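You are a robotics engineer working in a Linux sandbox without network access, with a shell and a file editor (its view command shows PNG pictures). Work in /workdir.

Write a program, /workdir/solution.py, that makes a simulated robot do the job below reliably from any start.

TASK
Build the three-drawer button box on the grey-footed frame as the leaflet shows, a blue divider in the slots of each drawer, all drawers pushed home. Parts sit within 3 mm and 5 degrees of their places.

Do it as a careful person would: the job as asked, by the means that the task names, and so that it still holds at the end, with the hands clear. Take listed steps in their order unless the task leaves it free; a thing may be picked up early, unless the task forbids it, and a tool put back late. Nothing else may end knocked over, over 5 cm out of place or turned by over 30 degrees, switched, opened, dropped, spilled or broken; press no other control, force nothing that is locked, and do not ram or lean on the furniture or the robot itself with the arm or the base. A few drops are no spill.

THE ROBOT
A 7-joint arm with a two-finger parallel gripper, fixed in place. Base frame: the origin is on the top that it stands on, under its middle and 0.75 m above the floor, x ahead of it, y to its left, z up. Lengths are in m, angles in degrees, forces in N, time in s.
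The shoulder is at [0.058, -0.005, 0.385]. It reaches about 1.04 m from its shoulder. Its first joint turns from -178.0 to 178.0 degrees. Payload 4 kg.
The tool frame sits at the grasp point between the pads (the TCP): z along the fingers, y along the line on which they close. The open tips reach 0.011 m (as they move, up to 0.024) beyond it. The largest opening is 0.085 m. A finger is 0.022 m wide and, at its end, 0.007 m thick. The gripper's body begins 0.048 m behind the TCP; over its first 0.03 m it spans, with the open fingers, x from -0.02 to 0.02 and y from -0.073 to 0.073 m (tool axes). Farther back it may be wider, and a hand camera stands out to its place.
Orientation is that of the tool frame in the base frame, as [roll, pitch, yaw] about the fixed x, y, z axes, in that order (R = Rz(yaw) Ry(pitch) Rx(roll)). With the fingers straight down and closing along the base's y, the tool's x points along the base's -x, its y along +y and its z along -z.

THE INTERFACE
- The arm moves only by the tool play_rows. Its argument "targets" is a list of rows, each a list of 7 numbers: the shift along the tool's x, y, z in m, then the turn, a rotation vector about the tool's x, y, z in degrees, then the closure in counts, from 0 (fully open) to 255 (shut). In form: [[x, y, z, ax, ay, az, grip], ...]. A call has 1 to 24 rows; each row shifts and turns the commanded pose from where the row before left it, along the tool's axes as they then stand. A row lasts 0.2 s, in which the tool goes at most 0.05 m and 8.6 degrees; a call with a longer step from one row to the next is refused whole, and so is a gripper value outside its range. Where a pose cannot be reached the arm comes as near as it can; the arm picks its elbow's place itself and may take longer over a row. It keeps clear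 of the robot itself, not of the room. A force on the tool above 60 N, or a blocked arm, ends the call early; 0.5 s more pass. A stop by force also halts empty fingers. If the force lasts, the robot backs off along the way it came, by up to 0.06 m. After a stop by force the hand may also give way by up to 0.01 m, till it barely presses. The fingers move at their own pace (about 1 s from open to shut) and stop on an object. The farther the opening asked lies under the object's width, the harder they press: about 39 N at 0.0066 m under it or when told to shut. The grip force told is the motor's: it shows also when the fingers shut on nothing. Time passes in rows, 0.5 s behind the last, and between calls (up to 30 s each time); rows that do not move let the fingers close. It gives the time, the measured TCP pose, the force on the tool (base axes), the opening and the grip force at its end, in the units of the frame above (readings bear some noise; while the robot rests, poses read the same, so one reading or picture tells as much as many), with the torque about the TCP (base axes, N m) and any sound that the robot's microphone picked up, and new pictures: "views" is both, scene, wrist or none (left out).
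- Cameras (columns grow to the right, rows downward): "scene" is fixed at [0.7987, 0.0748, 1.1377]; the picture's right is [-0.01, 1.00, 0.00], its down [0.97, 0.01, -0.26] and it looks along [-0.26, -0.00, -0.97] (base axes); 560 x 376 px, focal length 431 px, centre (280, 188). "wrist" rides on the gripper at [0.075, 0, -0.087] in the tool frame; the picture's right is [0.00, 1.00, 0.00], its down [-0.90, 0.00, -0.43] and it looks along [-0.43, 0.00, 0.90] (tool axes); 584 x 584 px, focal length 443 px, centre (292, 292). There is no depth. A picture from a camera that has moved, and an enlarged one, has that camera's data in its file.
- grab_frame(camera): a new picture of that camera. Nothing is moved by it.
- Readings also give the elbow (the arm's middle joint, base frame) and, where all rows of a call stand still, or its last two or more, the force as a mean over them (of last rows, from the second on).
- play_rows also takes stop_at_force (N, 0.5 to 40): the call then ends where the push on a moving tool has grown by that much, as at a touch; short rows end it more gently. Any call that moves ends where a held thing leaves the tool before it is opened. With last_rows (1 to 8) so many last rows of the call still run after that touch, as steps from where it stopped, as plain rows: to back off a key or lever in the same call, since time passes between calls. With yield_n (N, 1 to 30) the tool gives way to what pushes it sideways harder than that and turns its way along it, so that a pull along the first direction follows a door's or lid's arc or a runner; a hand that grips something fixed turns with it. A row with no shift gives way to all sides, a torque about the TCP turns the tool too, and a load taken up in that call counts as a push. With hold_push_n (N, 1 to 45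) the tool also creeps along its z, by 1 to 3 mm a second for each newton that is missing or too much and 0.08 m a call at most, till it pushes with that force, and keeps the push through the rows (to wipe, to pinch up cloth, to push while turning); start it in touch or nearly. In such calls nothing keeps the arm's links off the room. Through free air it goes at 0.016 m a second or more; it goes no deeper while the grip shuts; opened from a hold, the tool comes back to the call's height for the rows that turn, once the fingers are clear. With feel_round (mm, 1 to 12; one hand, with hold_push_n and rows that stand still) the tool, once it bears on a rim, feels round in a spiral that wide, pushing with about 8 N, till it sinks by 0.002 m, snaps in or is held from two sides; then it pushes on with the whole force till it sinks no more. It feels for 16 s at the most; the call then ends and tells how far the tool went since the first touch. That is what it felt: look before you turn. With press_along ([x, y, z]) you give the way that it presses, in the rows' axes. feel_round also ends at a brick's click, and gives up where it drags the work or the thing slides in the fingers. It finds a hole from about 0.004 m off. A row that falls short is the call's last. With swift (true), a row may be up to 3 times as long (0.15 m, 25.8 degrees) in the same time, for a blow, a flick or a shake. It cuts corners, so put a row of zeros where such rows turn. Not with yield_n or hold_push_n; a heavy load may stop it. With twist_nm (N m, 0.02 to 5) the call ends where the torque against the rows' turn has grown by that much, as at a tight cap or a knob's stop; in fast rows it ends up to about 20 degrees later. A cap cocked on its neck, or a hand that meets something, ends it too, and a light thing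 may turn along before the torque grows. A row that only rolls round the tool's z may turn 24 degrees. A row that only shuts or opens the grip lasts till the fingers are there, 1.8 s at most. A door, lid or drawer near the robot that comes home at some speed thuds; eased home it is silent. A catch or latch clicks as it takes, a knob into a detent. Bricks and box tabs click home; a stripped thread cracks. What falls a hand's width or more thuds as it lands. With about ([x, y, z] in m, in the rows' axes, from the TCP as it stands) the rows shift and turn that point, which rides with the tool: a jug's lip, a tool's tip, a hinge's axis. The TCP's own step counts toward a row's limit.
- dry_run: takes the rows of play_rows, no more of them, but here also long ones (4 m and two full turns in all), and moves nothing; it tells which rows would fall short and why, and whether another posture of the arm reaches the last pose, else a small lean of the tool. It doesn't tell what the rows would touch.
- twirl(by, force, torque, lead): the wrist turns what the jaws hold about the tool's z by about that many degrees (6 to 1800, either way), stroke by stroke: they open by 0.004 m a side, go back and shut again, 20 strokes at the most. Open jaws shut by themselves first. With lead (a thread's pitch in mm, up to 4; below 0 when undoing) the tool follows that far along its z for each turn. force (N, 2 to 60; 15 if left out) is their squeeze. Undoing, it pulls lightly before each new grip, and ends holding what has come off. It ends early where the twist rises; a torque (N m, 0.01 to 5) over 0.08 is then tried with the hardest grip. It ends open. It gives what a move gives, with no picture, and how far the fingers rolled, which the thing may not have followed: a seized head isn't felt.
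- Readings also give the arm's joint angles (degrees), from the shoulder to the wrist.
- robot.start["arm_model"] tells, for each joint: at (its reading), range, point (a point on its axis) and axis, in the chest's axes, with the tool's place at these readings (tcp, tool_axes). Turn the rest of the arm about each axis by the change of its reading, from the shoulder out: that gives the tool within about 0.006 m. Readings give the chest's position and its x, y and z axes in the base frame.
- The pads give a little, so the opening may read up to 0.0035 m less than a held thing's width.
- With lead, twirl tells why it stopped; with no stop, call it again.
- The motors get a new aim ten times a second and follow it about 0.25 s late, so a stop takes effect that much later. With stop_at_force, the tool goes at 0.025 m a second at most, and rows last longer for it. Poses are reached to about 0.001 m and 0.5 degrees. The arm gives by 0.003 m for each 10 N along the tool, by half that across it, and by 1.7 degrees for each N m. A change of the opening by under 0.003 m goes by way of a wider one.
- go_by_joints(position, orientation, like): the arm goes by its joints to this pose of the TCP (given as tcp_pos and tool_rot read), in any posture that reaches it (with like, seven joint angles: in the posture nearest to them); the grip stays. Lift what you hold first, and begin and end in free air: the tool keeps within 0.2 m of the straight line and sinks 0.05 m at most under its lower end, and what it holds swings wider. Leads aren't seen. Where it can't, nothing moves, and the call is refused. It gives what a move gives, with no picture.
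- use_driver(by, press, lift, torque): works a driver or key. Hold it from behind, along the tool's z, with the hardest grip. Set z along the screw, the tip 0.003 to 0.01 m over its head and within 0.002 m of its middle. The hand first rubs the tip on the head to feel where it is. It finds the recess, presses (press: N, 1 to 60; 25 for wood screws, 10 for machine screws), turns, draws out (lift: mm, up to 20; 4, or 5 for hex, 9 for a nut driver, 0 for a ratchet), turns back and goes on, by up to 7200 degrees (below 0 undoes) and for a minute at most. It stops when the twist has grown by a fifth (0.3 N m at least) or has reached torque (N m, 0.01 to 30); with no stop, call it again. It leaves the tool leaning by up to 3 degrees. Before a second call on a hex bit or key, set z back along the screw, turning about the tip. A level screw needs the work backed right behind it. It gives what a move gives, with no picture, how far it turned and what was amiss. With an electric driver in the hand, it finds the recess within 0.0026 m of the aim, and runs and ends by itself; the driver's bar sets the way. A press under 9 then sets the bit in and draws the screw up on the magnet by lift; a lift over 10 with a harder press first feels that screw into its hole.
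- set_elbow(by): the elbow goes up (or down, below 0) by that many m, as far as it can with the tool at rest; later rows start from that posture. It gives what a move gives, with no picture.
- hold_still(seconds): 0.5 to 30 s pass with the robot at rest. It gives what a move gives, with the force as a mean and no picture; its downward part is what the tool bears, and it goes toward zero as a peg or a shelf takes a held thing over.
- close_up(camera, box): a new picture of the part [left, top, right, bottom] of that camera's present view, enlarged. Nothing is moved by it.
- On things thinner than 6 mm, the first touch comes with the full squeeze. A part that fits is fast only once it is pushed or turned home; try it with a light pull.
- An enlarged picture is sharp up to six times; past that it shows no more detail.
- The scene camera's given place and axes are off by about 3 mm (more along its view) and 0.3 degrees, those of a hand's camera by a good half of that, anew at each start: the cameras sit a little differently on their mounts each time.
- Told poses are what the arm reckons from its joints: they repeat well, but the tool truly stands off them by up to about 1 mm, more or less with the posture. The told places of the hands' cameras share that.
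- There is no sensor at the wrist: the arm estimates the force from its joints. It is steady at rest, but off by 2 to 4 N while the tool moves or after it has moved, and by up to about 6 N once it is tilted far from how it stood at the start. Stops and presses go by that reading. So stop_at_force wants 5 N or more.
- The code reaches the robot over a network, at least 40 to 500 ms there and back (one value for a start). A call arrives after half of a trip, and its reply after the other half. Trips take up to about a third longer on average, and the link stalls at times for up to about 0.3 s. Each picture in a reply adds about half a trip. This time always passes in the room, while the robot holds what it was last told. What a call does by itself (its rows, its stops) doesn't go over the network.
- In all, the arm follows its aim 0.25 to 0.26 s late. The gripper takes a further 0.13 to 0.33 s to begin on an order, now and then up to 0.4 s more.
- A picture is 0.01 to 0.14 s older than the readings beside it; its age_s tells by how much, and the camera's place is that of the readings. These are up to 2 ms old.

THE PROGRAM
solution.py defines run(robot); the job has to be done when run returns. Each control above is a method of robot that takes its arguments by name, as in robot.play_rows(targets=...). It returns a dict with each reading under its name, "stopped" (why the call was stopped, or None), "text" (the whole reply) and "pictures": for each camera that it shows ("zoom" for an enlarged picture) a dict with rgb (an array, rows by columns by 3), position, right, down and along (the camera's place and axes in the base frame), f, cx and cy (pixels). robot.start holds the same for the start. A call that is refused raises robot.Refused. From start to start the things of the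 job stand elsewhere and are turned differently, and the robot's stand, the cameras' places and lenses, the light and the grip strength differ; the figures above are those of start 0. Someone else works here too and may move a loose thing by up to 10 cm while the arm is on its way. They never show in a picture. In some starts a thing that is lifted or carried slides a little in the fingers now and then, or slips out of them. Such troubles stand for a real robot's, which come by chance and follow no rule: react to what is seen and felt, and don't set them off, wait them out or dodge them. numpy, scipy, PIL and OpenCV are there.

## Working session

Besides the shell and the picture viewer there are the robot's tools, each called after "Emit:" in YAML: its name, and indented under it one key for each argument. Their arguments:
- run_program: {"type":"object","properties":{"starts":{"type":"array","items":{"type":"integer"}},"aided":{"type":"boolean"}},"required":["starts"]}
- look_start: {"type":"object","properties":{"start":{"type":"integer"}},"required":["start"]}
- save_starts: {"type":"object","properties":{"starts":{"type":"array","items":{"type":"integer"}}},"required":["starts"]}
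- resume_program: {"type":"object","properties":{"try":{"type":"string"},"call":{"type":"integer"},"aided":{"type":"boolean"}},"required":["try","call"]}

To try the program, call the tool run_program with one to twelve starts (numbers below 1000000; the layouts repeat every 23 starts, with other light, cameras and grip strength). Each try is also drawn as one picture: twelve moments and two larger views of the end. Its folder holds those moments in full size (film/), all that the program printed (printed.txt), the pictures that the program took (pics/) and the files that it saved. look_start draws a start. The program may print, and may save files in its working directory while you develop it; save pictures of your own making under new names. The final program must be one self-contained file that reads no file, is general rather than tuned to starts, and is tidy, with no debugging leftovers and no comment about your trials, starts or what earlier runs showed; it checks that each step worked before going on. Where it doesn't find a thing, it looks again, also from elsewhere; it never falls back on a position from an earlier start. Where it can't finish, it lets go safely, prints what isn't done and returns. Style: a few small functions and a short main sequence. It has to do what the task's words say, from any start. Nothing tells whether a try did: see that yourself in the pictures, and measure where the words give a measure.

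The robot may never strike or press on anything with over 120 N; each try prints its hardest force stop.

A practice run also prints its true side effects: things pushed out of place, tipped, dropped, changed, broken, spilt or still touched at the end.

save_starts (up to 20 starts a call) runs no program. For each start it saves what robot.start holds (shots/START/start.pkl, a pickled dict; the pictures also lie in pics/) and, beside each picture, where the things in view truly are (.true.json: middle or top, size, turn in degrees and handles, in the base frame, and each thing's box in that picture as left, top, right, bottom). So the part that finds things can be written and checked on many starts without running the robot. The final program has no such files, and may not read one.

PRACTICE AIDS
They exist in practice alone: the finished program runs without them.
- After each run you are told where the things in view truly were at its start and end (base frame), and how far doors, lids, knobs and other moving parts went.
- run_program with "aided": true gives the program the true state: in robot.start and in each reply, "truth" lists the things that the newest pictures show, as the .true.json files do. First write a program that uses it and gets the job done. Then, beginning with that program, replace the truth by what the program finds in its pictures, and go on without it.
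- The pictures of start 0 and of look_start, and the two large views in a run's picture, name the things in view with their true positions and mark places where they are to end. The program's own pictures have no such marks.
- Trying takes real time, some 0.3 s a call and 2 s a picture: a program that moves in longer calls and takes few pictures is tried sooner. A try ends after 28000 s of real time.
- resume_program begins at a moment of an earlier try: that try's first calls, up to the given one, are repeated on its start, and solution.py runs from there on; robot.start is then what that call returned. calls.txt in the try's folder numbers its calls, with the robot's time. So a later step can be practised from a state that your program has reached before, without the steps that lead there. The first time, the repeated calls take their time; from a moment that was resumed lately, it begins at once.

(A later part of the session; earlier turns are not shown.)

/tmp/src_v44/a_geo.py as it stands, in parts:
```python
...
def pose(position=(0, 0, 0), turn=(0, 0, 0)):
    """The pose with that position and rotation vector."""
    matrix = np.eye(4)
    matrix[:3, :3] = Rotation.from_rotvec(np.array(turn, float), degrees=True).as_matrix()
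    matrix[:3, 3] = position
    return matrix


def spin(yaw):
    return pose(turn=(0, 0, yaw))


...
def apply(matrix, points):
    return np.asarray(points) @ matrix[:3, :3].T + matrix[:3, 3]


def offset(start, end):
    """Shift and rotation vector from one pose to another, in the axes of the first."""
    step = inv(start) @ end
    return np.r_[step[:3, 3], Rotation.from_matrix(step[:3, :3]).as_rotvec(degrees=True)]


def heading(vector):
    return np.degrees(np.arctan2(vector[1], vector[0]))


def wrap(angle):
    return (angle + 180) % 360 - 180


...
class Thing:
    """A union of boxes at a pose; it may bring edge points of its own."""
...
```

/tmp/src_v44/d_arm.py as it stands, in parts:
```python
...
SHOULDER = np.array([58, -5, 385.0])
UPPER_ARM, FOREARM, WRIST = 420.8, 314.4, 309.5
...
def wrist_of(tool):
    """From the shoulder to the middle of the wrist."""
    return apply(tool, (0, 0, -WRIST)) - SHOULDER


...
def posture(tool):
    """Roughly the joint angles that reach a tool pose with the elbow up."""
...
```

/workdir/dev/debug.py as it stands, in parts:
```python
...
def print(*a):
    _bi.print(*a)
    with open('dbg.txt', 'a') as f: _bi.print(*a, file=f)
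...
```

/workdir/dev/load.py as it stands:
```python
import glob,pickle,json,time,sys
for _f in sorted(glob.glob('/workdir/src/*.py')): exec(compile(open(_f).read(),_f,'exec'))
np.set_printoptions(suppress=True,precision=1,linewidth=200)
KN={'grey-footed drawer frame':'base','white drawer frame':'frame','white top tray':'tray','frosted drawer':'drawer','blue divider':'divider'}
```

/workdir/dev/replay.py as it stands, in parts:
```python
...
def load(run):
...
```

```bash
cd /workdir && ls -d runs/*/log.pkl | wc -l; cat > /tmp/t2.py <<'EOF'
import pickle, glob, sys, re, numpy as np
exec(open('/workdir/dev/load.py').read())
out = []
for d in sorted(glob.glob('/workdir/runs/04[2-9]_*') + glob.glob('/workdir/runs/03[4-9]_*')):
    sts = sorted(glob.glob(d+'/state*.pkl'), key=lambda f: int(re.findall(r'state(\d+)', f)[0]))
    try: start, log = pickle.load(open(d+'/log.pkl','rb'))
    except Exception as e: continue
    if not sts: continue
    st = pickle.load(open(sts[-1],'rb'))[0]
    if 'corner' not in st['fixed']: continue
    corner = Thing(*st['fixed']['corner'])
    rows = []
    for n, (name, kw, r) in enumerate(log):
        if isinstance(r, dict) and 'elbow' in r:
            T = pose(1000*np.array(r['tcp_pos'])); T[:3,:3] = Rotation.from_euler('xyz', r['tool_rot'], degrees=True).as_matrix()
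            rows.append((n+1, name, len(kw.get('targets', [])), T, 1000*np.array(r['elbow']), np.array(r['joint angles'])))
    out.append((d.split('/')[-1], corner.pose, corner.boxes, rows))
pickle.dump(out, open('/tmp/elb.pkl','wb'))
EOF
time python3 /tmp/t2.py
cat > /tmp/t3.py <<'EOF'
exec(open('/workdir/dev/load.py').read())
out = pickle.load(open('/tmp/elb.pkl','rb'))
def nominal(T):
    b, s = posture(T)[:2]
    return SHOULDER + apply(spin(b) @ pose(turn=(0, s, 0)), (0, 0, UPPER_ARM))
res = []
for name, cp, boxes, rows in out:
    c = inv(cp); end = boxes[1,1,0]
    def room(p): q = apply(c, p); return min(150 - q[1], q[0] - end)
    r = [(room(e), room(nominal(T)), n, nm, apply(spin(-heading(wrist_of(T))), e - SHOULDER)[1], T[2,2], room(wrist_of(T)+SHOULDER)) for n, nm, k, T, e, j in rows if n > 8]
    m = min(r); m2 = min(r, key=lambda t: t[1])
    res.append((m[0], name, np.round(m[:2]), m[2:4], round(m[4]), round(m[5],2), 'min nominal', round(m2[1]), m2[2], 'shoulder', round(room(SHOULDER)), 'wrist', round(min(t[6] for t in r))))
for r in sorted(res)[:45]: print(*r[1:])
EOF
python3 /tmp/t3.py
```

```text
133
042_start51 [ 19. 224.] (236, 'play_rows') 206 -0.86 min nominal 116 29 shoulder 248 wrist 221
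046_start74 [ 28. 215.] (204, 'play_rows') 188 -0.86 min nominal 215 204 shoulder 235 wrist 208
046_start73 [ 34. 182.] (346, 'play_rows') 153 -0.5 min nominal 181 347 shoulder 260 wrist 164
039_start3 [ 34. 234.] (9, 'play_rows') 207 -0.72 min nominal 234 9 shoulder 273 wrist 166
035_start28 [ 39. 219.] (191, 'play_rows') 180 -0.87 min nominal 219 191 shoulder 241 wrist 216
043_start35 [65. 66.] (17, 'play_rows') 1 -0.9 min nominal 66 17 shoulder 137 wrist 247
046_start81 [69. 68.] (17, 'play_rows') -2 -0.91 min nominal 68 17 shoulder 136 wrist 244
045_start63 [ 89. 242.] (162, 'play_rows') -156 -0.87 min nominal 190 165 shoulder 210 wrist 173
045_start62 [ 95. 171.] (261, 'play_rows') -76 -0.71 min nominal 170 263 shoulder 171 wrist 169
036_start15 [101. 229.] (190, 'play_rows') -138 -0.88 min nominal 223 186 shoulder 213 wrist 188
046_start82 [101. 174.] (220, 'play_rows') 74 -0.87 min nominal 166 258 shoulder 230 wrist 138
046_start80 [102. 172.] (276, 'play_rows') -71 -0.71 min nominal 172 276 shoulder 248 wrist 122
043_start58 [103. 179.] (226, 'play_rows') 76 -0.97 min nominal 176 224 shoulder 142 wrist 204
034_start12 [105. 180.] (220, 'play_rows') 75 -0.97 min nominal 178 219 shoulder 141 wrist 207
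043_start51 [106. 228.] (204, 'play_rows') 122 -0.87 min nominal 222 207 shoulder 243 wrist 213
046_start78 [113. 115.] (17, 'play_rows') 2 -0.9 min nominal 115 17 shoulder 155 wrist 224
043_start57 [117. 179.] (343, 'play_rows') -64 -0.72 min nominal 164 334 shoulder 252 wrist 97
034_start10 [121. 208.] (218, 'play_rows') 87 -0.97 min nominal 202 220 shoulder 188 wrist 215
046_start83 [123. 124.] (17, 'play_rows') 0 -0.91 min nominal 124 17 shoulder 194 wrist 192
043_start56 [131. 208.] (250, 'play_rows') 76 -0.97 min nominal 124 20 shoulder 195 wrist 216
036_start21 [135. 140.] (123, 'go_by_joints') -7 -0.91 min nominal 140 148 shoulder 202 wrist 212
046_start79 [137. 218.] (357, 'play_rows') 82 -0.68 min nominal 190 416 shoulder 195 wrist 218
044_start57 [141. 164.] (328, 'play_rows') -24 -0.72 min nominal 164 328 shoulder 252 wrist 97
035_start29 [143. 219.] (180, 'play_rows') 78 -0.83 min nominal 217 183 shoulder 275 wrist 164
046_start75 [143. 220.] (218, 'play_rows') 79 -0.83 min nominal 219 220 shoulder 278 wrist 165
045_start60 [146. 143.] (17, 'play_rows') -2 -0.91 min nominal 143 17 shoulder 188 wrist 189
045_start61 [147. 228.] (207, 'play_rows') 82 -0.87 min nominal 217 314 shoulder 207 wrist 237
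043_start55 [155. 207.] (132, 'play_rows') 52 -0.96 min nominal 207 132 shoulder 174 wrist 233
042_start45 [169. 156.] (310, 'play_rows') -12 -0.97 min nominal 156 310 shoulder 153 wrist 164
045_start64 [169. 259.] (134, 'play_rows') 100 -1.0 min nominal 232 177 shoulder 185 wrist 277
045_start68 [172. 162.] (195, 'play_rows') -10 -0.88 min nominal 155 251 shoulder 150 wrist 169
034_start13 [173. 171.] (288, 'play_rows') -4 -0.86 min nominal 163 285 shoulder 228 wrist 147
043_start59 [174. 235.] (215, 'play_rows') 60 -0.87 min nominal 163 250 shoulder 240 wrist 159
042_start44 [176. 271.] (157, 'play_rows') -99 -0.97 min nominal 187 219 shoulder 210 wrist 173
037_start3 [182. 260.] (9, 'play_rows') 80 -0.72 min nominal 215 619 shoulder 273 wrist 204
045_start67 [188. 227.] (239, 'play_rows') -40 -0.71 min nominal 198 216 shoulder 220 wrist 185
044_start44 [192. 273.] (171, 'play_rows') -84 -0.97 min nominal 221 259 shoulder 210 wrist 229
035_start23 [203. 309.] (158, 'play_rows') 116 -0.97 min nominal 292 268 shoulder 237 wrist 309
045_start65 [216. 239.] (225, 'play_rows') 23 -0.98 min nominal 213 226 shoulder 241 wrist 190
042_start46 [216. 312.] (147, 'play_rows') 106 -0.97 min nominal 297 258 shoulder 242 wrist 319
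035_start26 [224. 302.] (38, 'play_rows') 78 -0.95 min nominal 302 38 shoulder 290 wrist 294
045_start66 [225. 335.] (188, 'play_rows') 128 -1.0 min nominal 257 242 shoulder 214 wrist 296
046_start72 [230. 308.] (331, 'play_rows') 77 -1.0 min nominal 304 371 shoulder 279 wrist 302
045_start69 [232. 320.] (155, 'play_rows') 100 -0.99 min nominal 265 234 shoulder 234 wrist 319
045_start71 [234. 263.] (274, 'play_rows') 30 -1.0 min nominal 236 70 shoulder 220 wrist 262
real	0m4.768s
user	0m1.555s
sys	0m1.912s
```

```bash
cd /workdir && cat > /tmp/t4.py <<'EOF'
exec(open('/workdir/dev/load.py').read())
out = pickle.load(open('/tmp/elb.pkl','rb'))
def side(T, e): return apply(spin(-heading(wrist_of(T))), e - SHOULDER)[1]
def rel(T): return spin(-heading(wrist_of(T))) @ T
R = []; E = []
for name, cp, boxes, rows in out:
    for (n0, _, _, T0, e0, j0), (n, nm, k, T, e, j) in zip(rows, rows[1:]):
        if nm == 'play_rows' and k > 2:
            ang = norm(offset(rel(T0), rel(T))[3:]); ds = side(T, e) - side(T0, e0)
            lean = np.degrees(np.arccos(min(1, -max(T[2,2], T0[2,2]))))
            R.append((ang, ds, lean, side(T0, e0), side(T, e), wrap(heading(wrist_of(T)) - heading(wrist_of(T0))), rel(T)[1,2]-rel(T0)[1,2], wrap(posture(T)[6]-posture(T0)[6]), name, n))
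        if nm == 'set_elbow': E.append((side(T0, e0), side(T, e), norm(offset(T0, T)[:3])))
A = np.array([r[:8] for r in R]); E = np.array(E)
print(len(A), len(E))
for lo, hi in ((0,5),(5,20),(20,35),(35,70)):
    m = (A[:,2] >= lo) & (A[:,2] < hi) & (A[:,0] > 20)
    q = abs(A[m,1]) / A[m,0]; print(lo, hi, m.sum(), 'rate pct', np.percentile(q, [50, 90, 99, 100]).round(2), 'abs side', np.percentile(abs(A[m,4]), [50,90,99,100]))
for r in sorted(R, key=lambda r: -abs(r[4]))[:25]: print(np.array(r[:8]), r[8:])
print('set_elbow'); 
for lo, hi in ((75,90),(90,120),(120,160),(160,300)):
    m = (abs(E[:,0]) >= lo) & (abs(E[:,0]) < hi); print(lo, hi, m.sum(), np.percentile(abs(E[m,1]), [0,50,90,100]), np.percentile(E[m,2],[50,100]))
EOF
python3 /tmp/t4.py; python3 - <<'EOF'
import pickle
start, log = pickle.load(open('/workdir/runs/046_start73/log.pkl','rb'))
for n in (343, 345, 346, 360): print(log[n][0], log[n][2]['text'][:900], '\n')
EOF
```

```text
10956 425
0 5 1188 rate pct [0.7 1.  1.5 2.2] abs side [ 35.   83.3 105.8 118.8]
5 20 650 rate pct [0.7 1.2 2.5 4.2] abs side [ 30.7  82.4 115.4 160.8]
20 35 397 rate pct [0.5 1.9 4.1 7.2] abs side [ 24.3  94.4 155.1 192.5]
35 70 157 rate pct [0.6 3.  5.7 6.3] abs side [ 37.  119.7 252.9 283.9]
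[  41.  -218.8   52.   -65.1 -283.9   -3.5   -0.3  -40.3] ('036_start15', 175)
[  43.  -221.6   44.8  -45.1 -266.7    6.6   -0.2  -42.1] ('046_start79', 350)
[  43.1 -228.2   40.1  -13.9 -242.1   -6.2    0.2   42. ] ('046_start79', 365)
[  47.5 -209.9   44.5  -10.4 -220.2   -4.9    0.1   43.8] ('042_start45', 256)
[  42.6 -150.3   45.4  -65.8 -216.1    5.6   -0.2  -41.4] ('046_start78', 280)
[ 29.5 186.9  44.2  21.8 208.7   5.6  -0.2  25.1] ('039_start3', 7)
[  0.2  -1.4  44.2 208.6 207.3   0.1   0.    0.2] ('039_start3', 9)
[  0.2   9.6  30.6 196.8 206.4   0.1  -0.   -0.1] ('042_start51', 235)
[ 29.9 182.4  44.3  22.4 204.8   6.   -0.2  25.2] ('037_start3', 7)
[  0.6 134.3  30.4  62.5 196.8   0.4  -0.   -0.3] ('042_start51', 234)
[  47.9 -137.    45.   -56.  -192.9   -5.7    0.1   44.2] ('046_start78', 289)
[  43.5  -93.5   30.2  -98.9 -192.5   -6.6    0.2   43.5] ('045_start65', 27)
[  43.   -92.4   30.1  -98.9 -191.3   -6.4    0.2   43. ] ('034_start19', 26)
[  46.4 -228.3   44.7   39.7 -188.6  -13.2    0.4   13.8] ('042_start45', 247)
[  0.3   8.7  30.6 179.2 187.9   0.   -0.   -0.2] ('046_start74', 204)
[  40.4 -172.8   45.2   -8.4 -181.2   17.6   -0.5  -40.4] ('045_start62', 270)
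[  0.1  13.8  29.8 166.4 180.2   0.1  -0.   -0.1] ('035_start28', 191)
[  0.4 102.8  30.4  76.3 179.2   0.2  -0.   -0.2] ('046_start74', 203)
[  47.1 -115.7   30.1  -50.9 -166.7    4.3   -0.    44.3] ('042_start47', 189)
[  0.2  96.1  29.8  70.3 166.4   0.2  -0.   -0.2] ('035_start28', 190)
[  41.9 -113.6   15.3  -47.2 -160.8   -5.5    0.2   41.9] ('042_start46', 160)
[ 45.2 106.   10.   50.  156.  -12.3  -0.  -44.8] ('035_start26', 66)
[  8.7  19.8  29.3 136.1 155.9 -13.9   0.1  -8.5] ('046_start82', 255)
[  41.9 -101.6   30.1  -54.  -155.5  -13.     0.3   41.9] ('045_start63', 162)
[  46.   -96.6   24.4  -58.4 -155.    -8.3    0.2   45.9] ('039_start3', 265)
set_elbow
75 90 209 [ 2.8 57.1 67.8 84.6] [0.4 1.4]
90 120 175 [  2.5  44.3  70.8 105.6] [0.4 1.3]
120 160 28 [ 20.7  54.5  75.3 106.1] [0.5 4.1]
160 300 13 [ 10.8  47.9  73.9 208.6] [0.3 1. ]
play_rows clock: 648.2
tcp_pos: [0.5691, 0.4032, 0.1663]
tool_rot: [126.3, -31.3, 78.0]
force: [-2.5, -0.8, 0.8]
ft_torque: [-0.13, 0.04, 0.21]
gripper_width: 0.0528
grasp_force: 0.1
joint angles: [81.0, 61.8, 38.2, 108.8, -44.1, -24.9, 37.2]
elbow: [0.1251, 0.3668, 0.5801]
joints allow a turn about the tool's z of: [340.0, -300.0]
the forearm leant on something, up to 62 N
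chest position: [-0.0001, 0.0003, 0.3848]
chest axes: [[1.0, 0.0, 0.0], [0.0, 1.0, 0.0], [0.0, 0.0, 1.0]]
hardest press of base, trunk or arm so far: 62 N
stops so far: 1
stopped in row 11: the arm was blocked (forearm on something outside); the commanded pose is now the measured one 

play_rows clock: 651.5
tcp_pos: [0.5629, 0.4112, 0.1415]
tool_rot: [125.2, -30.7, 79.8]
force: [-2.4, 1.4, -0.1]
ft_torque: [-0.24, 0.05, -0.19]
gripper_width: 0.0528
grasp_force: 0.2
joint angles: [81.5, 65.4, 36.9, 107.9, -44.5, -27.4, 36.0]
elbow: [0.1239, 0.379, 0.5561]
joints allow a turn about the tool's z of: [340.0, -290.0]
the forearm leant on something, up to 30 N
chest position: [0.0, 0.0001, 0.3848]
chest axes: [[1.0, 0.0, -0.0001], [0.0, 1.0, 0.0006], [0.0001, -0.0006, 1.0]]
hardest press of base, trunk or arm so far: 62 N
stops so far: 1 

set_elbow clock: 653.1
tcp_pos: [0.5609, 0.4118, 0.1383]
tool_rot: [125.4, -30.1, 80.0]
force: [-2.1, 0.4, -0.7]
ft_torque: [-0.16, -0.13, -0.06]
gripper_width: 0.0528
grasp_force: 0.0
joint angles: [68.8, 60.5, 17.1, 107.4, -53.3, -40.2, 56.2]
elbow: [0.198, 0.3402, 0.5911]
out of reach, approached as far as the arm can: row 1
the forearm leant on something, up to 31 N
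chest position: [-0.0001, 0.0003, 0.3848]
chest axes: [[1.0, 0.0, 0.0], [0.0, 1.0, 0.0], [0.0, 0.0, 1.0]]
hardest press of base, trunk or arm so far: 62 N
stops so far: 1 

set_elbow clock: 685.6
tcp_pos: [0.4751, 0.3683, 0.2074]
tool_rot: [179.8, 0.0, 0.4]
force: [-0.5, 0.7, 0.7]
ft_torque: [-0.22, -0.05, -0.05]
gripper_width: 0.0179
grasp_force: 0.1
joint angles: [31.8, 45.6, -18.0, 78.5, -164.8, -58.5, 127.6]
elbow: [0.317, 0.1531, 0.6809]
out of reach, approached as far as the arm can: row 1
chest position: [-0.0001, 0.0003, 0.3848]
chest axes: [[1.0, 0.0, 0.0], [0.0, 1.0, 0.0], [0.0, 0.0, 1.0]]
hardest press of base, trunk or arm so far: 62 N
stops so far: 1 
```

```bash
cd /workdir && cat > /tmp/t5.py <<'EOF'
exec(open('/workdir/dev/load.py').read())
out = {o[0]: o[1:] for o in pickle.load(open('/tmp/elb.pkl','rb'))}
def side(T, e): return apply(spin(-heading(wrist_of(T))), e - SHOULDER)[1]
for name, a, b in (('042_start51', 226, 241), ('046_start74', 197, 208), ('035_start28', 185, 195), ('039_start3', 3, 12), ('036_start15', 172, 177), ('046_start79', 347, 352), ('045_start63', 159, 165)):
    cp, boxes, rows = out[name]; print(name)
    for n, nm, k, T, e, j in rows:
        if a <= n <= b: print('  ', n, nm, k, T[:3,3], T[:3,2].round(2), 'side', round(side(T, e)), 'ez', round(e[2]), 'room', round(150-apply(inv(cp), e)[1]), j, posture(T)[[0,1,3,5,6]])
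EOF
python3 /tmp/t5.py
```

```text
042_start51
   226 play_rows 1 [765.2 361.   85.8] [ 0.4  0.3 -0.9] side -45 ez 532 room 431 [ 17.1  69.7 -14.7  57.    3.3  26.2  22.8] [23.4 69.1 56.2 26.3 20.8]
   227 play_rows 11 [765.7 361.9  45.2] [ 0.4  0.4 -0.9] side -48 ez 503 room 439 [ 16.6  74.  -15.7  55.8   3.6  23.4  24.4] [23.2 73.2 54.9 23.4 21.6]
   228 play_rows 1 [765.7 362.   44.9] [ 0.4  0.4 -0.9] side -48 ez 502 room 439 [ 16.6  74.  -15.7  55.8   3.6  23.4  24.4] [23.2 73.3 54.9 23.4 21.5]
   229 play_rows 1 [765.7 362.   44.9] [ 0.4  0.4 -0.9] side -48 ez 502 room 439 [ 16.6  74.  -15.7  55.8   3.6  23.4  24.4] [23.2 73.3 54.9 23.4 21.5]
   230 play_rows 4 [765.6 361.9  64.9] [ 0.4  0.4 -0.9] side -49 ez 516 room 438 [ 16.5  72.  -15.7  56.4   3.5  24.8  24.1] [23.2 71.2 55.6 24.7 21.6]
   231 play_rows 11 [572.  313.5 161.7] [ 0.5  0.1 -0.9] side 55 ez 689 room 228 [ 49.   43.4  18.1 105.8  -8.5   4.  -15.7] [ 37.5  43.  104.4   4.1 -22.8]
   232 play_rows 5 [477.7 289.8 159.4] [ 0.5  0.  -0.9] side 112 ez 693 room 120 [ 71.8  42.4  35.1 118.4 -19.3   3.8 -29.5] [ 47.7  38.7 116.6   3.2 -47.6]
   233 set_elbow 0 [478.2 289.7 159.1] [ 0.5  0.  -0.9] side 62 ez 708 room 170 [  62.    39.5   20.7  118.    68.3    9.1 -114.6] [ 47.7  38.8 116.5   3.2 -47.6]
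   234 play_rows 24 [477.2 290.5  64.4] [ 0.5  0.  -0.9] side 197 ez 569 room 30 [  80.1   63.5   47.9  118.7   56.9  -18.9 -118.3] [ 48.1  52.7 116.6 -11.  -47.9]
   235 play_rows 6 [477.7 290.7  46.5] [ 0.5  0.  -0.9] side 206 ez 543 room 19 [  81.    67.2   48.8  118.1   54.3  -21.2 -118.4] [ 48.2  55.4 116.  -13.4 -47.9]
   236 play_rows 1 [477.5 290.7  46.5] [ 0.5  0.  -0.9] side 206 ez 543 room 19 [  81.    67.2   48.8  118.1   54.3  -21.1 -118.3] [ 48.3  55.4 116.  -13.2 -48.1]
   237 play_rows 10 [481.5 276.  212.2] [ 0.3  0.2 -0.9] side -97 ez 737 room 378 [ 10.8  33.8 -33.1 113.2  53.9  25.1 -55.4] [ 34.8  29.5 113.3  16.2  -6.9]
   238 set_elbow 0 [481.5 276.1 212.1] [ 0.3  0.2 -0.9] side -27 ez 751 room 310 [ 27.8  29.6  -8.7 113.9  21.8  16.9 -26.6] [ 34.8  29.5 113.3  16.2  -6.8]
   239 play_rows 7 [486.1 258.  213.4] [ 0.1  0.1 -1. ] side -94 ez 720 room 405 [  7.1  37.6 -31.6  99.8  21.4  40.8  14.9] [28.2 33.7 99.8 39.1 34.1]
   240 set_elbow 0 [486.3 258.  213.9] [ 0.1  0.1 -1. ] side -26 ez 736 room 337 [ 22.4  33.6  -7.8 100.5  -1.6  38.6  34.7] [28.3 33.6 99.9 38.9 34. ]
   241 play_rows 6 [489.  244.1 213.7] [ 0.  0. -1.] side -37 ez 720 room 346 [ 22.2  37.3 -11.7  92.7   9.3  50.8  52.7] [30.1 36.9 92.2 50.7 60. ]
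046_start74
   197 play_rows 1 [766.2 361.9  46.5] [ 0.4  0.4 -0.9] side -38 ez 507 room 421 [ 18.   73.4 -11.8  56.2  -4.2  23.1  29.1] [23.2 73.1 55.1 23.1 21.2]
   198 play_rows 1 [766.2 361.8  46.5] [ 0.4  0.4 -0.9] side -38 ez 507 room 421 [ 18.   73.3 -11.8  56.2  -4.2  23.1  29.1] [23.2 73.1 55.2 23.1 21.2]
   199 play_rows 4 [766.1 362.2  66.7] [ 0.4  0.4 -0.9] side -37 ez 521 room 418 [ 18.   71.3 -11.7  56.7  -4.3  24.6  28.6] [23.2 71.  55.8 24.5 21.2]
   200 play_rows 11 [573.7 312.9 162.8] [ 0.5  0.1 -0.9] side 59 ez 689 room 215 [ 49.6  43.5  19.2 105.4 -15.    4.7  -9.1] [ 37.3  42.9 103.9   4.9 -22.3]
   201 play_rows 5 [476.1 289.7 161.6] [ 0.5  0.  -0.9] side 118 ez 692 room 103 [ 73.3  42.5  36.9 118.5 -25.5   4.5 -23.8] [ 48.1  38.4 116.6   3.8 -48. ]
   202 set_elbow 0 [476.4 289.7 161.6] [ 0.5  0.  -0.9] side 76 ez 706 room 144 [  65.1   39.8   24.7  118.1   57.9    7.5 -105. ] [ 48.1  38.5 116.5   3.8 -48. ]
   203 play_rows 24 [476.9 290.2  64.7] [ 0.5  0.  -0.9] side 179 ez 582 room 37 [  77.9   61.4   43.9  118.5   51.4  -15.2 -111.4] [ 48.3  52.6 116.4 -10.6 -48.2]
   204 play_rows 6 [478.  289.9  46.6] [ 0.5  0.  -0.9] side 188 ez 559 room 28 [  78.4   64.9   44.5  117.8   48.3  -17.3 -110.6] [ 48.3  55.4 115.8 -12.7 -48.4]
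   205 play_rows 1 [478.  289.8  46.5] [ 0.5  0.  -0.9] side 188 ez 559 room 28 [  78.4   64.9   44.5  117.8   48.3  -17.3 -110.5] [ 48.2  55.4 115.8 -12.7 -48.2]
   206 play_rows 10 [481.3 276.2 212.7] [ 0.3  0.2 -0.9] side -85 ez 740 room 355 [ 13.6  32.8 -29.3 113.2  50.3  23.7 -52.5] [ 35.1  29.5 113.1  16.5  -7.2]
   207 set_elbow 0 [481.1 276.5 212.5] [ 0.3  0.2 -0.9] side -64 ez 746 room 334 [ 18.6  31.3 -22.1 113.4  42.   20.9 -45.3] [ 35.   29.5 113.2  16.5  -7.1]
   208 play_rows 7 [486.2 257.5 213.4] [ 0.1  0.1 -1. ] side -146 ez 696 room 445 [ -2.2  43.  -48.   99.8  37.8  45.5   1.1] [ 28.2  33.5 100.2  38.5  33.9]
035_start28
   185 play_rows 1 [764.4 361.8  44.9] [ 0.3  0.3 -0.9] side -44 ez 504 room 430 [ 17.3  73.8 -14.2  55.7   1.7  23.9  25.1] [23.4 73.2 54.8 24.  21.3]
   186 play_rows 4 [764.  361.2  65. ] [ 0.3  0.3 -0.9] side -44 ez 518 room 428 [ 17.2  71.7 -14.3  56.4   1.6  25.3  24.8] [23.3 71.1 55.6 25.3 21.3]
   187 play_rows 11 [572.  312.1 161.6] [ 0.5  0.1 -0.9] side 54 ez 690 room 226 [ 48.5  43.3  17.8 105.5  -9.6   4.8 -14. ] [ 37.1  42.9 104.    5.  -22.1]
   188 play_rows 5 [475.7 289.6 160.8] [ 0.5 -0.  -0.9] side 116 ez 692 room 108 [ 73.2  42.6  36.6 118.3 -20.1   4.8 -29.1] [ 48.3  38.6 116.3   4.3 -48.3]
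   189 set_elbow 0 [476.5 289.8 160. ] [ 0.5 -0.  -0.9] side 70 ez 707 room 155 [  64.1   39.8   23.1  117.7   58.9    8.6 -105.7] [ 48.1  38.7 116.2   4.3 -48. ]
   190 play_rows 24 [475.5 290.4  65.6] [ 0.5 -0.  -0.9] side 166 ez 593 room 54 [  76.2   59.8   41.1  118.1   49.9  -12.6 -108.5] [ 48.3  52.3 116.1  -9.2 -48.2]
   191 play_rows 6 [474.2 290.   45.9] [ 0.5 -0.  -0.9] side 180 ez 566 room 39 [  77.5   63.9   42.8  117.7   48.5  -15.9 -109.7] [ 48.4  55.2 115.7 -11.7 -48.3]
   192 play_rows 1 [474.2 290.   46. ] [ 0.5 -0.  -0.9] side 180 ez 566 room 39 [  77.5   63.9   42.8  117.7   48.5  -15.9 -109.7] [ 48.4  55.2 115.7 -11.7 -48.3]
   193 play_rows 10 [479.9 275.7 214.2] [ 0.3  0.2 -0.9] side -87 ez 740 room 361 [ 13.4  32.7 -30.  112.7  49.4  25.1 -51.8] [ 35.3  29.3 112.8  17.6  -7.7]
   194 set_elbow 0 [479.7 275.7 214. ] [ 0.3  0.2 -0.9] side -66 ez 746 room 340 [ 18.1  31.3 -23.1 112.9  41.8  22.4 -45.2] [ 35.3  29.3 112.8  17.6  -7.7]
   195 play_rows 7 [485.1 257.4 213.5] [ 0.1  0.1 -1. ] side -142 ez 699 room 446 [ -1.3  42.3 -46.8  99.9  36.9  45.2   2. ] [ 28.4  33.4 100.3  38.5  34.1]
039_start3
   3 play_rows 3 [389.8 251.3 241.9] [ 0.1  0.  -1. ] side 6 ez 769 room 322 [ 42.3  24.    5.  110.   -0.1  43.   35.4] [ 39.2  24.6 109.   43.3  33.8]
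   4 play_rows 1 [389.8 251.3 242. ] [ 0.1  0.  -1. ] side 6 ez 769 room 322 [ 42.3  24.    5.  110.   -0.1  43.   35.4] [ 39.2  24.6 109.   43.3  33.8]
   6 play_rows 12 [431.8 249.7 161.4] [ 0.3 -0.3 -0.9] side 22 ez 698 room 250 [ 58.1  41.7   8.4 105.9  33.9  42.5  51.7] [ 52.8  42.1 104.7  38.6  78. ]
   7 play_rows 7 [458.4 246.1 120.5] [ 0.7 -0.2 -0.7] side 209 ez 572 room 33 [ 93.   62.9  51.1 123.1  70.4   0.   24.7] [ 58.4  50.4 120.9  -4.5 103. ]
   8 set_elbow 0 [458.5 246.4 120.4] [ 0.7 -0.2 -0.7] side 209 ez 572 room 33 [ 93.   62.9  51.1 123.   70.4   0.   24.7] [ 58.4  50.4 120.8  -4.4 103. ]
   9 play_rows 3 [458.8 248.3 119.1] [ 0.7 -0.2 -0.7] side 207 ez 572 room 34 [ 92.9  63.   50.8 122.8  70.4   0.3  24.8] [ 58.5  50.7 120.6  -4.4 103.2]
   10 play_rows 2 [459.2 248.3 119.5] [ 0.7 -0.2 -0.7] side 208 ez 572 room 34 [ 92.9  62.9  50.9 122.8  70.4   0.3  24.8] [ 58.4  50.6 120.6  -4.5 103.2]
   11 play_rows 7 [458.4 248.3 259.6] [ 0.7 -0.2 -0.7] side 80 ez 741 room 183 [ 80.8  31.7  31.  120.5  59.1  31.   54. ] [ 58.6  29.9 118.8  18.2 103.1]
   12 set_elbow 0 [458.5 248.6 259.3] [ 0.7 -0.2 -0.7] side 54 ez 746 room 208 [ 74.7  30.5  22.3 120.3  63.9  35.1  49.7] [ 58.6  30.  118.8  18.2 103.1]
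036_start15
   172 play_rows 16 [664.  309.9  52.2] [-0.1  0.8 -0.6] side -64 ez 454 room 519 [ -2.2  80.8 -20.5  56.2 -39.5  55.3  57.1] [ 6.5 79.1 55.8 44.6 38.7]
   173 play_rows 1 [663.3 311.8  55.4] [-0.1  0.8 -0.6] side -65 ez 454 room 519 [ -2.2  80.8 -20.7  55.9 -39.6  55.9  56.9] [ 6.6 79.1 55.6 45.2 38.9]
   174 play_rows 4 [663.8 309.9  71.7] [-0.1  0.8 -0.6] side -65 ez 470 room 517 [ -2.4  78.6 -20.6  57.6 -39.4  55.6  56.2] [ 6.5 76.8 57.2 45.4 38.7]
   175 play_rows 11 [535.  175.1 191.3] [ 0.5  0.5 -0.7] side -284 ez 531 room 606 [-42.5  70.6 -74.1 128.3 -51.2 -34.5  59.1] [  3.   38.3 129.3 -23.6  -1.5]
   176 set_elbow 0 [534.9 175.5 191.6] [ 0.5  0.5 -0.7] side -71 ez 707 room 441 [-12.1  40.3 -19.3 129.2  46.  -28.3 -55.6] [  3.   38.3 129.3 -23.5  -1.2]
   177 play_rows 7 [506.7  84.1 190.8] [ 0.7  0.1 -0.8] side 4 ez 739 room 321 [ 17.1  32.5   3.3 142.3  -7.8 -35.  -49.7] [ 15.8  32.7 141.6 -34.3 -50.7]
046_start79
   347 play_rows 12 [586.4 302.6 208.9] [-0.2 -0.  -1. ] side -29 ez 601 room 330 [ 23.5  59.3 -10.9  47.8   4.1  83.2  61.5] [27.8 59.4 46.6 84.  64.5]
   348 play_rows 9 [574.9 290.2 209.5] [-0.3  0.3 -0.9] side -25 ez 626 room 370 [ 14.9  55.2  -7.7  60.2 -16.   74.3  27.8] [18.7 55.2 59.5 74.7 23.3]
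   349 play_rows 9 [562.9 279.  208.9] [ 0.1  0.6 -0.8] side -45 ez 694 room 385 [  3.5  42.8 -13.   97.2 -45.1  35.6  15.2] [ 12.4  42.1  97.   26.2 -21.4]
   350 play_rows 7 [554.4 269.3 208.9] [ 0.5  0.5 -0.7] side -267 ez 565 room 553 [-25.   65.4 -72.3 121.6 -53.1 -39.3  12.4] [ 19.1  36.7 122.4 -20.8 -63.6]
   351 set_elbow 0 [554.2 269.5 208.9] [ 0.5  0.5 -0.7] side -28 ez 722 room 331 [  13.    36.9   -7.1  122.8   38.6  -25.  -103.2] [ 19.1  36.7 122.4 -20.6 -63.5]
   352 play_rows 5 [553.2 269.  109.3] [ 0.5  0.5 -0.7] side -4 ez 643 room 344 [ 18.8  52.1   0.5 122.9  29.9 -40.2 -94.2] [ 19.3  52.2 122.2 -35.9 -64.2]
045_start63
   159 play_rows 1 [775.7 336.9  41.6] [ 0.5 -0.  -0.9] side 35 ez 494 room 456 [ 37.   74.8  15.3  52.5   6.5  29.4 -43.1] [ 31.7  75.1  50.4  29.  -33.7]
   160 play_rows 4 [775.1 337.   61.1] [ 0.5 -0.  -0.9] side 36 ez 507 room 455 [ 37.1  72.8  15.2  53.1   6.6  30.8 -42.6] [ 31.8  73.2  51.1  30.4 -33.8]
   161 play_rows 10 [662.1 250.2 181.5] [ 0.4  0.3 -0.9] side -54 ez 680 room 261 [  9.6  45.6 -15.4  94.2  15.8  12.3   1.5] [19.8 44.6 93.9 12.1 13.8]
   162 play_rows 6 [571.3 181.2 182.1] [ 0.2  0.4 -0.9] side -156 ez 666 room 89 [-22.5  48.8 -44.9 106.   26.5  18.3  33.1] [  6.8  39.2 106.6  15.8  55.7]
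   163 set_elbow 0 [571.7 181.1 181.3] [ 0.2  0.4 -0.9] side -33 ez 710 room 210 [ -0.1  39.6  -9.  106.9 -49.7  24.1 100.9] [  6.8  39.3 106.6  15.8  55.7]
   164 play_rows 6 [480.8 111.1 217.4] [-0.   0.5 -0.9] side -38 ez 733 room 153 [-14.1  34.3 -12.  108.6 -33.   45.1 120.8] [ -4.9  33.6 108.7  40.7  96.4]
   165 play_rows 3 [480.9 112.7 216.8] [ 0.   0.5 -0.9] side -40 ez 732 room 150 [-14.8  34.5 -12.5 109.1 -34.   44.6 121.5] [ -5.2  33.7 109.2  39.8  96. ]
```

```bash
cd /workdir && cat > /tmp/t6.py <<'EOF'
exec(open('/workdir/dev/load.py').read())
out = pickle.load(open('/tmp/elb.pkl','rb'))
def side(T, e): return apply(spin(-heading(wrist_of(T))), e - SHOULDER)[1]
A = []
for name, cp, boxes, rows in out:
    for n, nm, k, T, e, j in rows:
        if n > 2 and T[2,2] < -0.4:
            star = -(spin(-heading(wrist_of(T))) @ T)[1,2] * FOREARM
            A.append((star, posture(T)[5], side(T, e) * (1 if star >= 0 else -1), j[5], np.degrees(np.arccos(min(1,-T[2,2])))))
A = np.array(A)
sb = [0, 15, 40, 80, 120, 160, 260]; bb = [-70, -25, -10, 10, 25, 40, 60, 120]
print('rows: bend, cols |E*|', sb, ' (n, min, max)')
for b0, b1 in zip(bb, bb[1:]):
    s = f'{b0:4d}..{b1:4d} '
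    for s0, s1 in zip(sb, sb[1:]):
        m = (abs(A[:,0]) >= s0) & (abs(A[:,0]) < s1) & (A[:,1] >= b0) & (A[:,1] < b1)
        s += f'| {m.sum():5d} {A[m,2].min():5.0f} {A[m,2].max():4.0f} ' if m.any() else '|' + ' '*18
    print(s)
EOF
python3 /tmp/t6.py; python3 - <<'EOF'
import pickle
start, log = pickle.load(open('/workdir/runs/046_start73/log.pkl','rb'))
print(start['arm_model'])
EOF
```

```text
rows: bend, cols |E*| [0, 15, 40, 80, 120, 160, 260]  (n, min, max)
 -70.. -25 |    34   -11   12 |    19  -181   97 |    17    28   82 |    38   -46  189 |                  |    14    -0  153 
 -25.. -10 |                  |     3   -86  -68 |     8   -77  128 |    38   -40  267 |     2    71  284 |     8   -83   81 
 -10..  10 |   712   -65   82 |    68   -40   45 |    96    -9  124 |    75    -9  166 |    35   -37  151 |    59   -75  209 
  10..  25 |  1733  -106  107 |   535   -87  156 |   346   -49  161 |    89   -54  128 |   122   -29  242 |    52   -61   92 
  25..  40 |  3045  -115  114 |   837  -127  146 |   469   -88  116 |   130  -156  155 |   220   -74  193 |    79   -68  102 
  40..  60 |  3076  -124  128 |   824  -100  105 |   646  -107  167 |   179  -155   82 |   215   -93  120 |   125   -45  132 
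  60.. 120 |  1081   -96  121 |   217   -98   70 |   513   -95   87 |   421   -97  131 |   550   -63   98 |   110   -59   86 
{'at': [4.1, 35.84, -35.02, 82.8, 21.22, 68.0, 138.01], 'range': [[-175.0, 175.0], [-126.0, 126.0], [-175.0, 175.0], [2.0, 145.0], [-175.0, 175.0], [-117.0, 117.0], [-175.0, 175.0]], 'point': [[0.06, 0.0, -0.1283], [0.0604, -0.0054, 0.0], [0.1837, -0.0029, 0.1706], [0.3033, 0.0109, 0.3433], [0.4436, 0.1452, 0.2674], [0.5165, 0.211, 0.2278], [0.5164, 0.2113, 0.0603]], 'axis': [[0.0, 0.0, 1.0], [-0.0715, 0.9974, 0.0], [-0.5841, -0.0419, -0.8106], [-0.5226, 0.7835, 0.3361], [-0.6894, -0.6203, 0.3742], [-0.6688, 0.7435, 0.0004], [-0.0001, -0.0006, 1.0]], 'slides': [False, False, False, False, False, False, False], 'tcp': [0.5164, 0.2114, -0.0817], 'tool_axes': [[-1.0, 0.0004, -0.0001], [0.0004, 1.0, 0.0006], [0.0001, 0.0006, -1.0]]}
```

```bash
cd /workdir && head -50 dev/tp1.py; echo ------; cat dev/tf3.py; echo ------; cat dev/tf4.py; grep -n "glide\|strain(" src/*.py
```

```text
exec(open('dev/load.py').read())
class Rb: pass
def mkjob(s):
    d=pickle.load(open(f'shots/{s}/start.pkl','rb')); rb=Rb(); rb.start=d
    job=Job(rb); p=d['pictures']['scene']
    w=pose(1000*np.asarray(p['position'])); w[:3,:3]=Rotation.from_matrix(np.array([p['right'],p['down'],p['along']]).T).as_matrix()
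    v=View(p,w); job.fixed['leaflet']=find_leaflet(v).grown(8); job.wood=table_maps(v,0)[0]
    for t in json.load(open(f'shots/{s}/pics/000_scene.true.json'))['things']:
        k=KN.get(t['name'])
        if not k: continue
        P=pose((t['centre'][0]*1000,t['centre'][1]*1000,0),(0,0,t['yaw']))@pose({'base':(0,-2,8),'drawer':(0,9,0),'divider':(0,0,6)}.get(k,(0,0,0)))
        if k=='base': job.stack=[Thing(k,P)]; job.box_seen=True
        else: job.loose.append(Thing(k,P))
    dv=[t for t in job.loose if t.kind=='divider']
    job.fixed['rack']=Thing('rack',raised(dv[1].pose,-6))
    job.fixed['corner']=room_corner(job.fixed['leaflet'],job.fixed['rack'],job.wood)
    return job
def lean(g): return round(np.degrees(np.arcsin(g[2,0])))
def desc(p):
    g=p.grasp; roll=g.roll; l=lean(g.closed)
    return f'{p.cost:.1f}'+(f' L{l}' if l else '')+(f' R{roll:.0f}' if roll>1 else '')+(f' p{p.target.pull}' if 0<p.target.pull<30 else '')
def sim(job):
    out=[]
    for kind in STEPS:
        p=direct_plan(job,kind); pre=''
        if p.cost==np.inf:
            q=detour_plan(job,kind)
            if q.cost<np.inf:
                pre=f'[move {q.part.kind} {desc(q)} to {q.target.seat[:2,3]}] '; q.part.pose=q.target.seat; p=direct_plan(job,kind)
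        if p.cost==np.inf: p=Plan(0,[t for t in job.loose if t.kind==kind][0],None,targets_for(job,kind)[0]); out.append(f'{kind[:3]} ***NONE***')
        else: out.append(f'{pre}{kind[:3]} {desc(p)}')
        cell=norm((GRID-p.part.middle)[...,:2],axis=2)<100; job.wood=np.where(cell,1,job.wood).astype(np.float32)
        job.forget(p.part); p.part.pose=goal_of(p.target); job.stack.append(p.part)
    return out
if __name__=='__main__':
    t0=time.time(); print({k:len(grasps(k)) for k in WALLS},time.time()-t0)
    for s in map(int,sys.argv[1:]):
        job=mkjob(s); t0=time.time()
        print(s,' | '.join(sim(job)),f'{time.time()-t0:.1f}s')
------
"""Offline: plan chains (with drags) from saved states or for random flat dividers."""
exec(open("/workdir/dev/tf2.py").read().rsplit("if __name__",1)[0])
def fromstate(run,n):
    start,_=pickle.load(open(f'/workdir/runs/{run}/log.pkl','rb')); rb=Rb(); rb.start=start; job=Job(rb)
    st=pickle.load(open(f'/workdir/runs/{run}/state{n}.pkl','rb'))[0]
    st.update(loose=[Thing(*t) for t in st['loose']], stack=[Thing(*t) for t in st['stack']], fixed={k: Thing(*t) for k, t in st['fixed'].items()}, dropped=st['dropped'] and Thing(*st['dropped']))
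    vars(job).update(st); return job
def chain2(job,d):
    out=[]
    for _ in range(6):
        p=choose_plan(job,'divider')
        if p.part is None:
            try: press,shift=drag_for(job,d)
            except Trouble: return out+['NONE']
            out.append(f'drag {shift[:2]} lean {np.degrees(np.arccos(-press[2,2])):.0f}'); d.pose=d.resting((d.middle+shift)*(1,1,0)).pose; continue
        out.append(('S' if p.grasp.dip else 'W' if p.grasp.width>3 else p.part.kind)+' '+desc(p))
        if p.target.host is not None: return out
        p.part.pose=raised(p.target.seat,-4.5*(p.grasp.width>3))
    return out+['LOOP']
if __name__=='__main__':
  if '_' in sys.argv[1]:
    job=fromstate(sys.argv[1],sys.argv[2]); d=[t for t in job.loose if t.kind=='divider'][0]; t0=time.time(); print(d.middle, chain2(job,d),time.time()-t0)
  else:
   for s in map(int,sys.argv[1:]):
    job,d=endstate(s); rack=job.fixed['rack']; rng=np.random.default_rng(s); t0=time.time()
    for k in range(4):
        while True:
            if k<1: xy=rng.uniform(-1,1,2)*(55,35)
            elif k<2: xy=rng.uniform(-1,1,2)*(130,110)
            else: xy=apply(inv(rack.pose),rack.middle+rng.uniform(.1,1)*(job.stack[0].middle-rack.middle)+rng.normal(0,50,3))[:2]
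            yaw=rng.normal(0,25+40*(k>1))+180*rng.integers(2)
            d.pose=rack.pose@d.at(spin(yaw)@pose(turn=(0,rng.choice([90,-90]),0))).resting((*xy,18*(k<1))).pose
            if k<1 or d.gap(job.things(d))>1: break
        print(s,f'r {norm((d.middle-SHOULDER)[:2]):.0f} z {d.middle[2]:.0f}',' | '.join(chain2(job,d)),f'{time.time()-t0:.1f}s',flush=True); t0=time.time()
------
"""Offline: can a flat divider be laid on the rack and scooped, per layout?"""
exec(open("/workdir/dev/tf3.py").read().rsplit("if __name__",1)[0])
if __name__=='__main__':
  for s in map(int,sys.argv[1:]):
    job,d=endstate(s); rack=job.fixed['rack']; t0=time.time()
    spot=free_spots(job,d)[0]; out=[]
    for yaw in (0,90):
        d.pose=d.at(spin(yaw)@pose(turn=(0,90,0))).resting(spot).pose
        p=overhang_plan(job,'divider')
        if p.part is None: out.append('NONE'); continue
        with supposing(d,raised(p.target.seat,-4.5)):
            q=cheapest(x for x in picks(job,d) if x.grasp.dip)
            out.append(f'{p.cost:.1f} scoop y {q.grasp.closed[1,3]:.0f} lean {lean(q.grasp.closed) or round(np.degrees(np.arcsin(q.grasp.closed[1,2])))} {q.cost:.1f}')
    print(s,f'r {norm((rack.middle-SHOULDER)[:2]):.0f}',out,f'{time.time()-t0:.1f}s',flush=True)
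src/d_arm.py:52:def strain(tool):
src/d_arm.py:120:    def glide(self, path):
src/d_arm.py:162:            return self.glide([within_reach(where) for where in route(self.tool, goal)])
src/e_plan.py:63:    cost = strain(tool) + strain(raised(tool, 60)) if tool[2, 2] < -0.49 else np.inf
src/f_job.py:268:    job.arm.glide(clear_height(job, route(job.arm.tool, goal), doubt))
```

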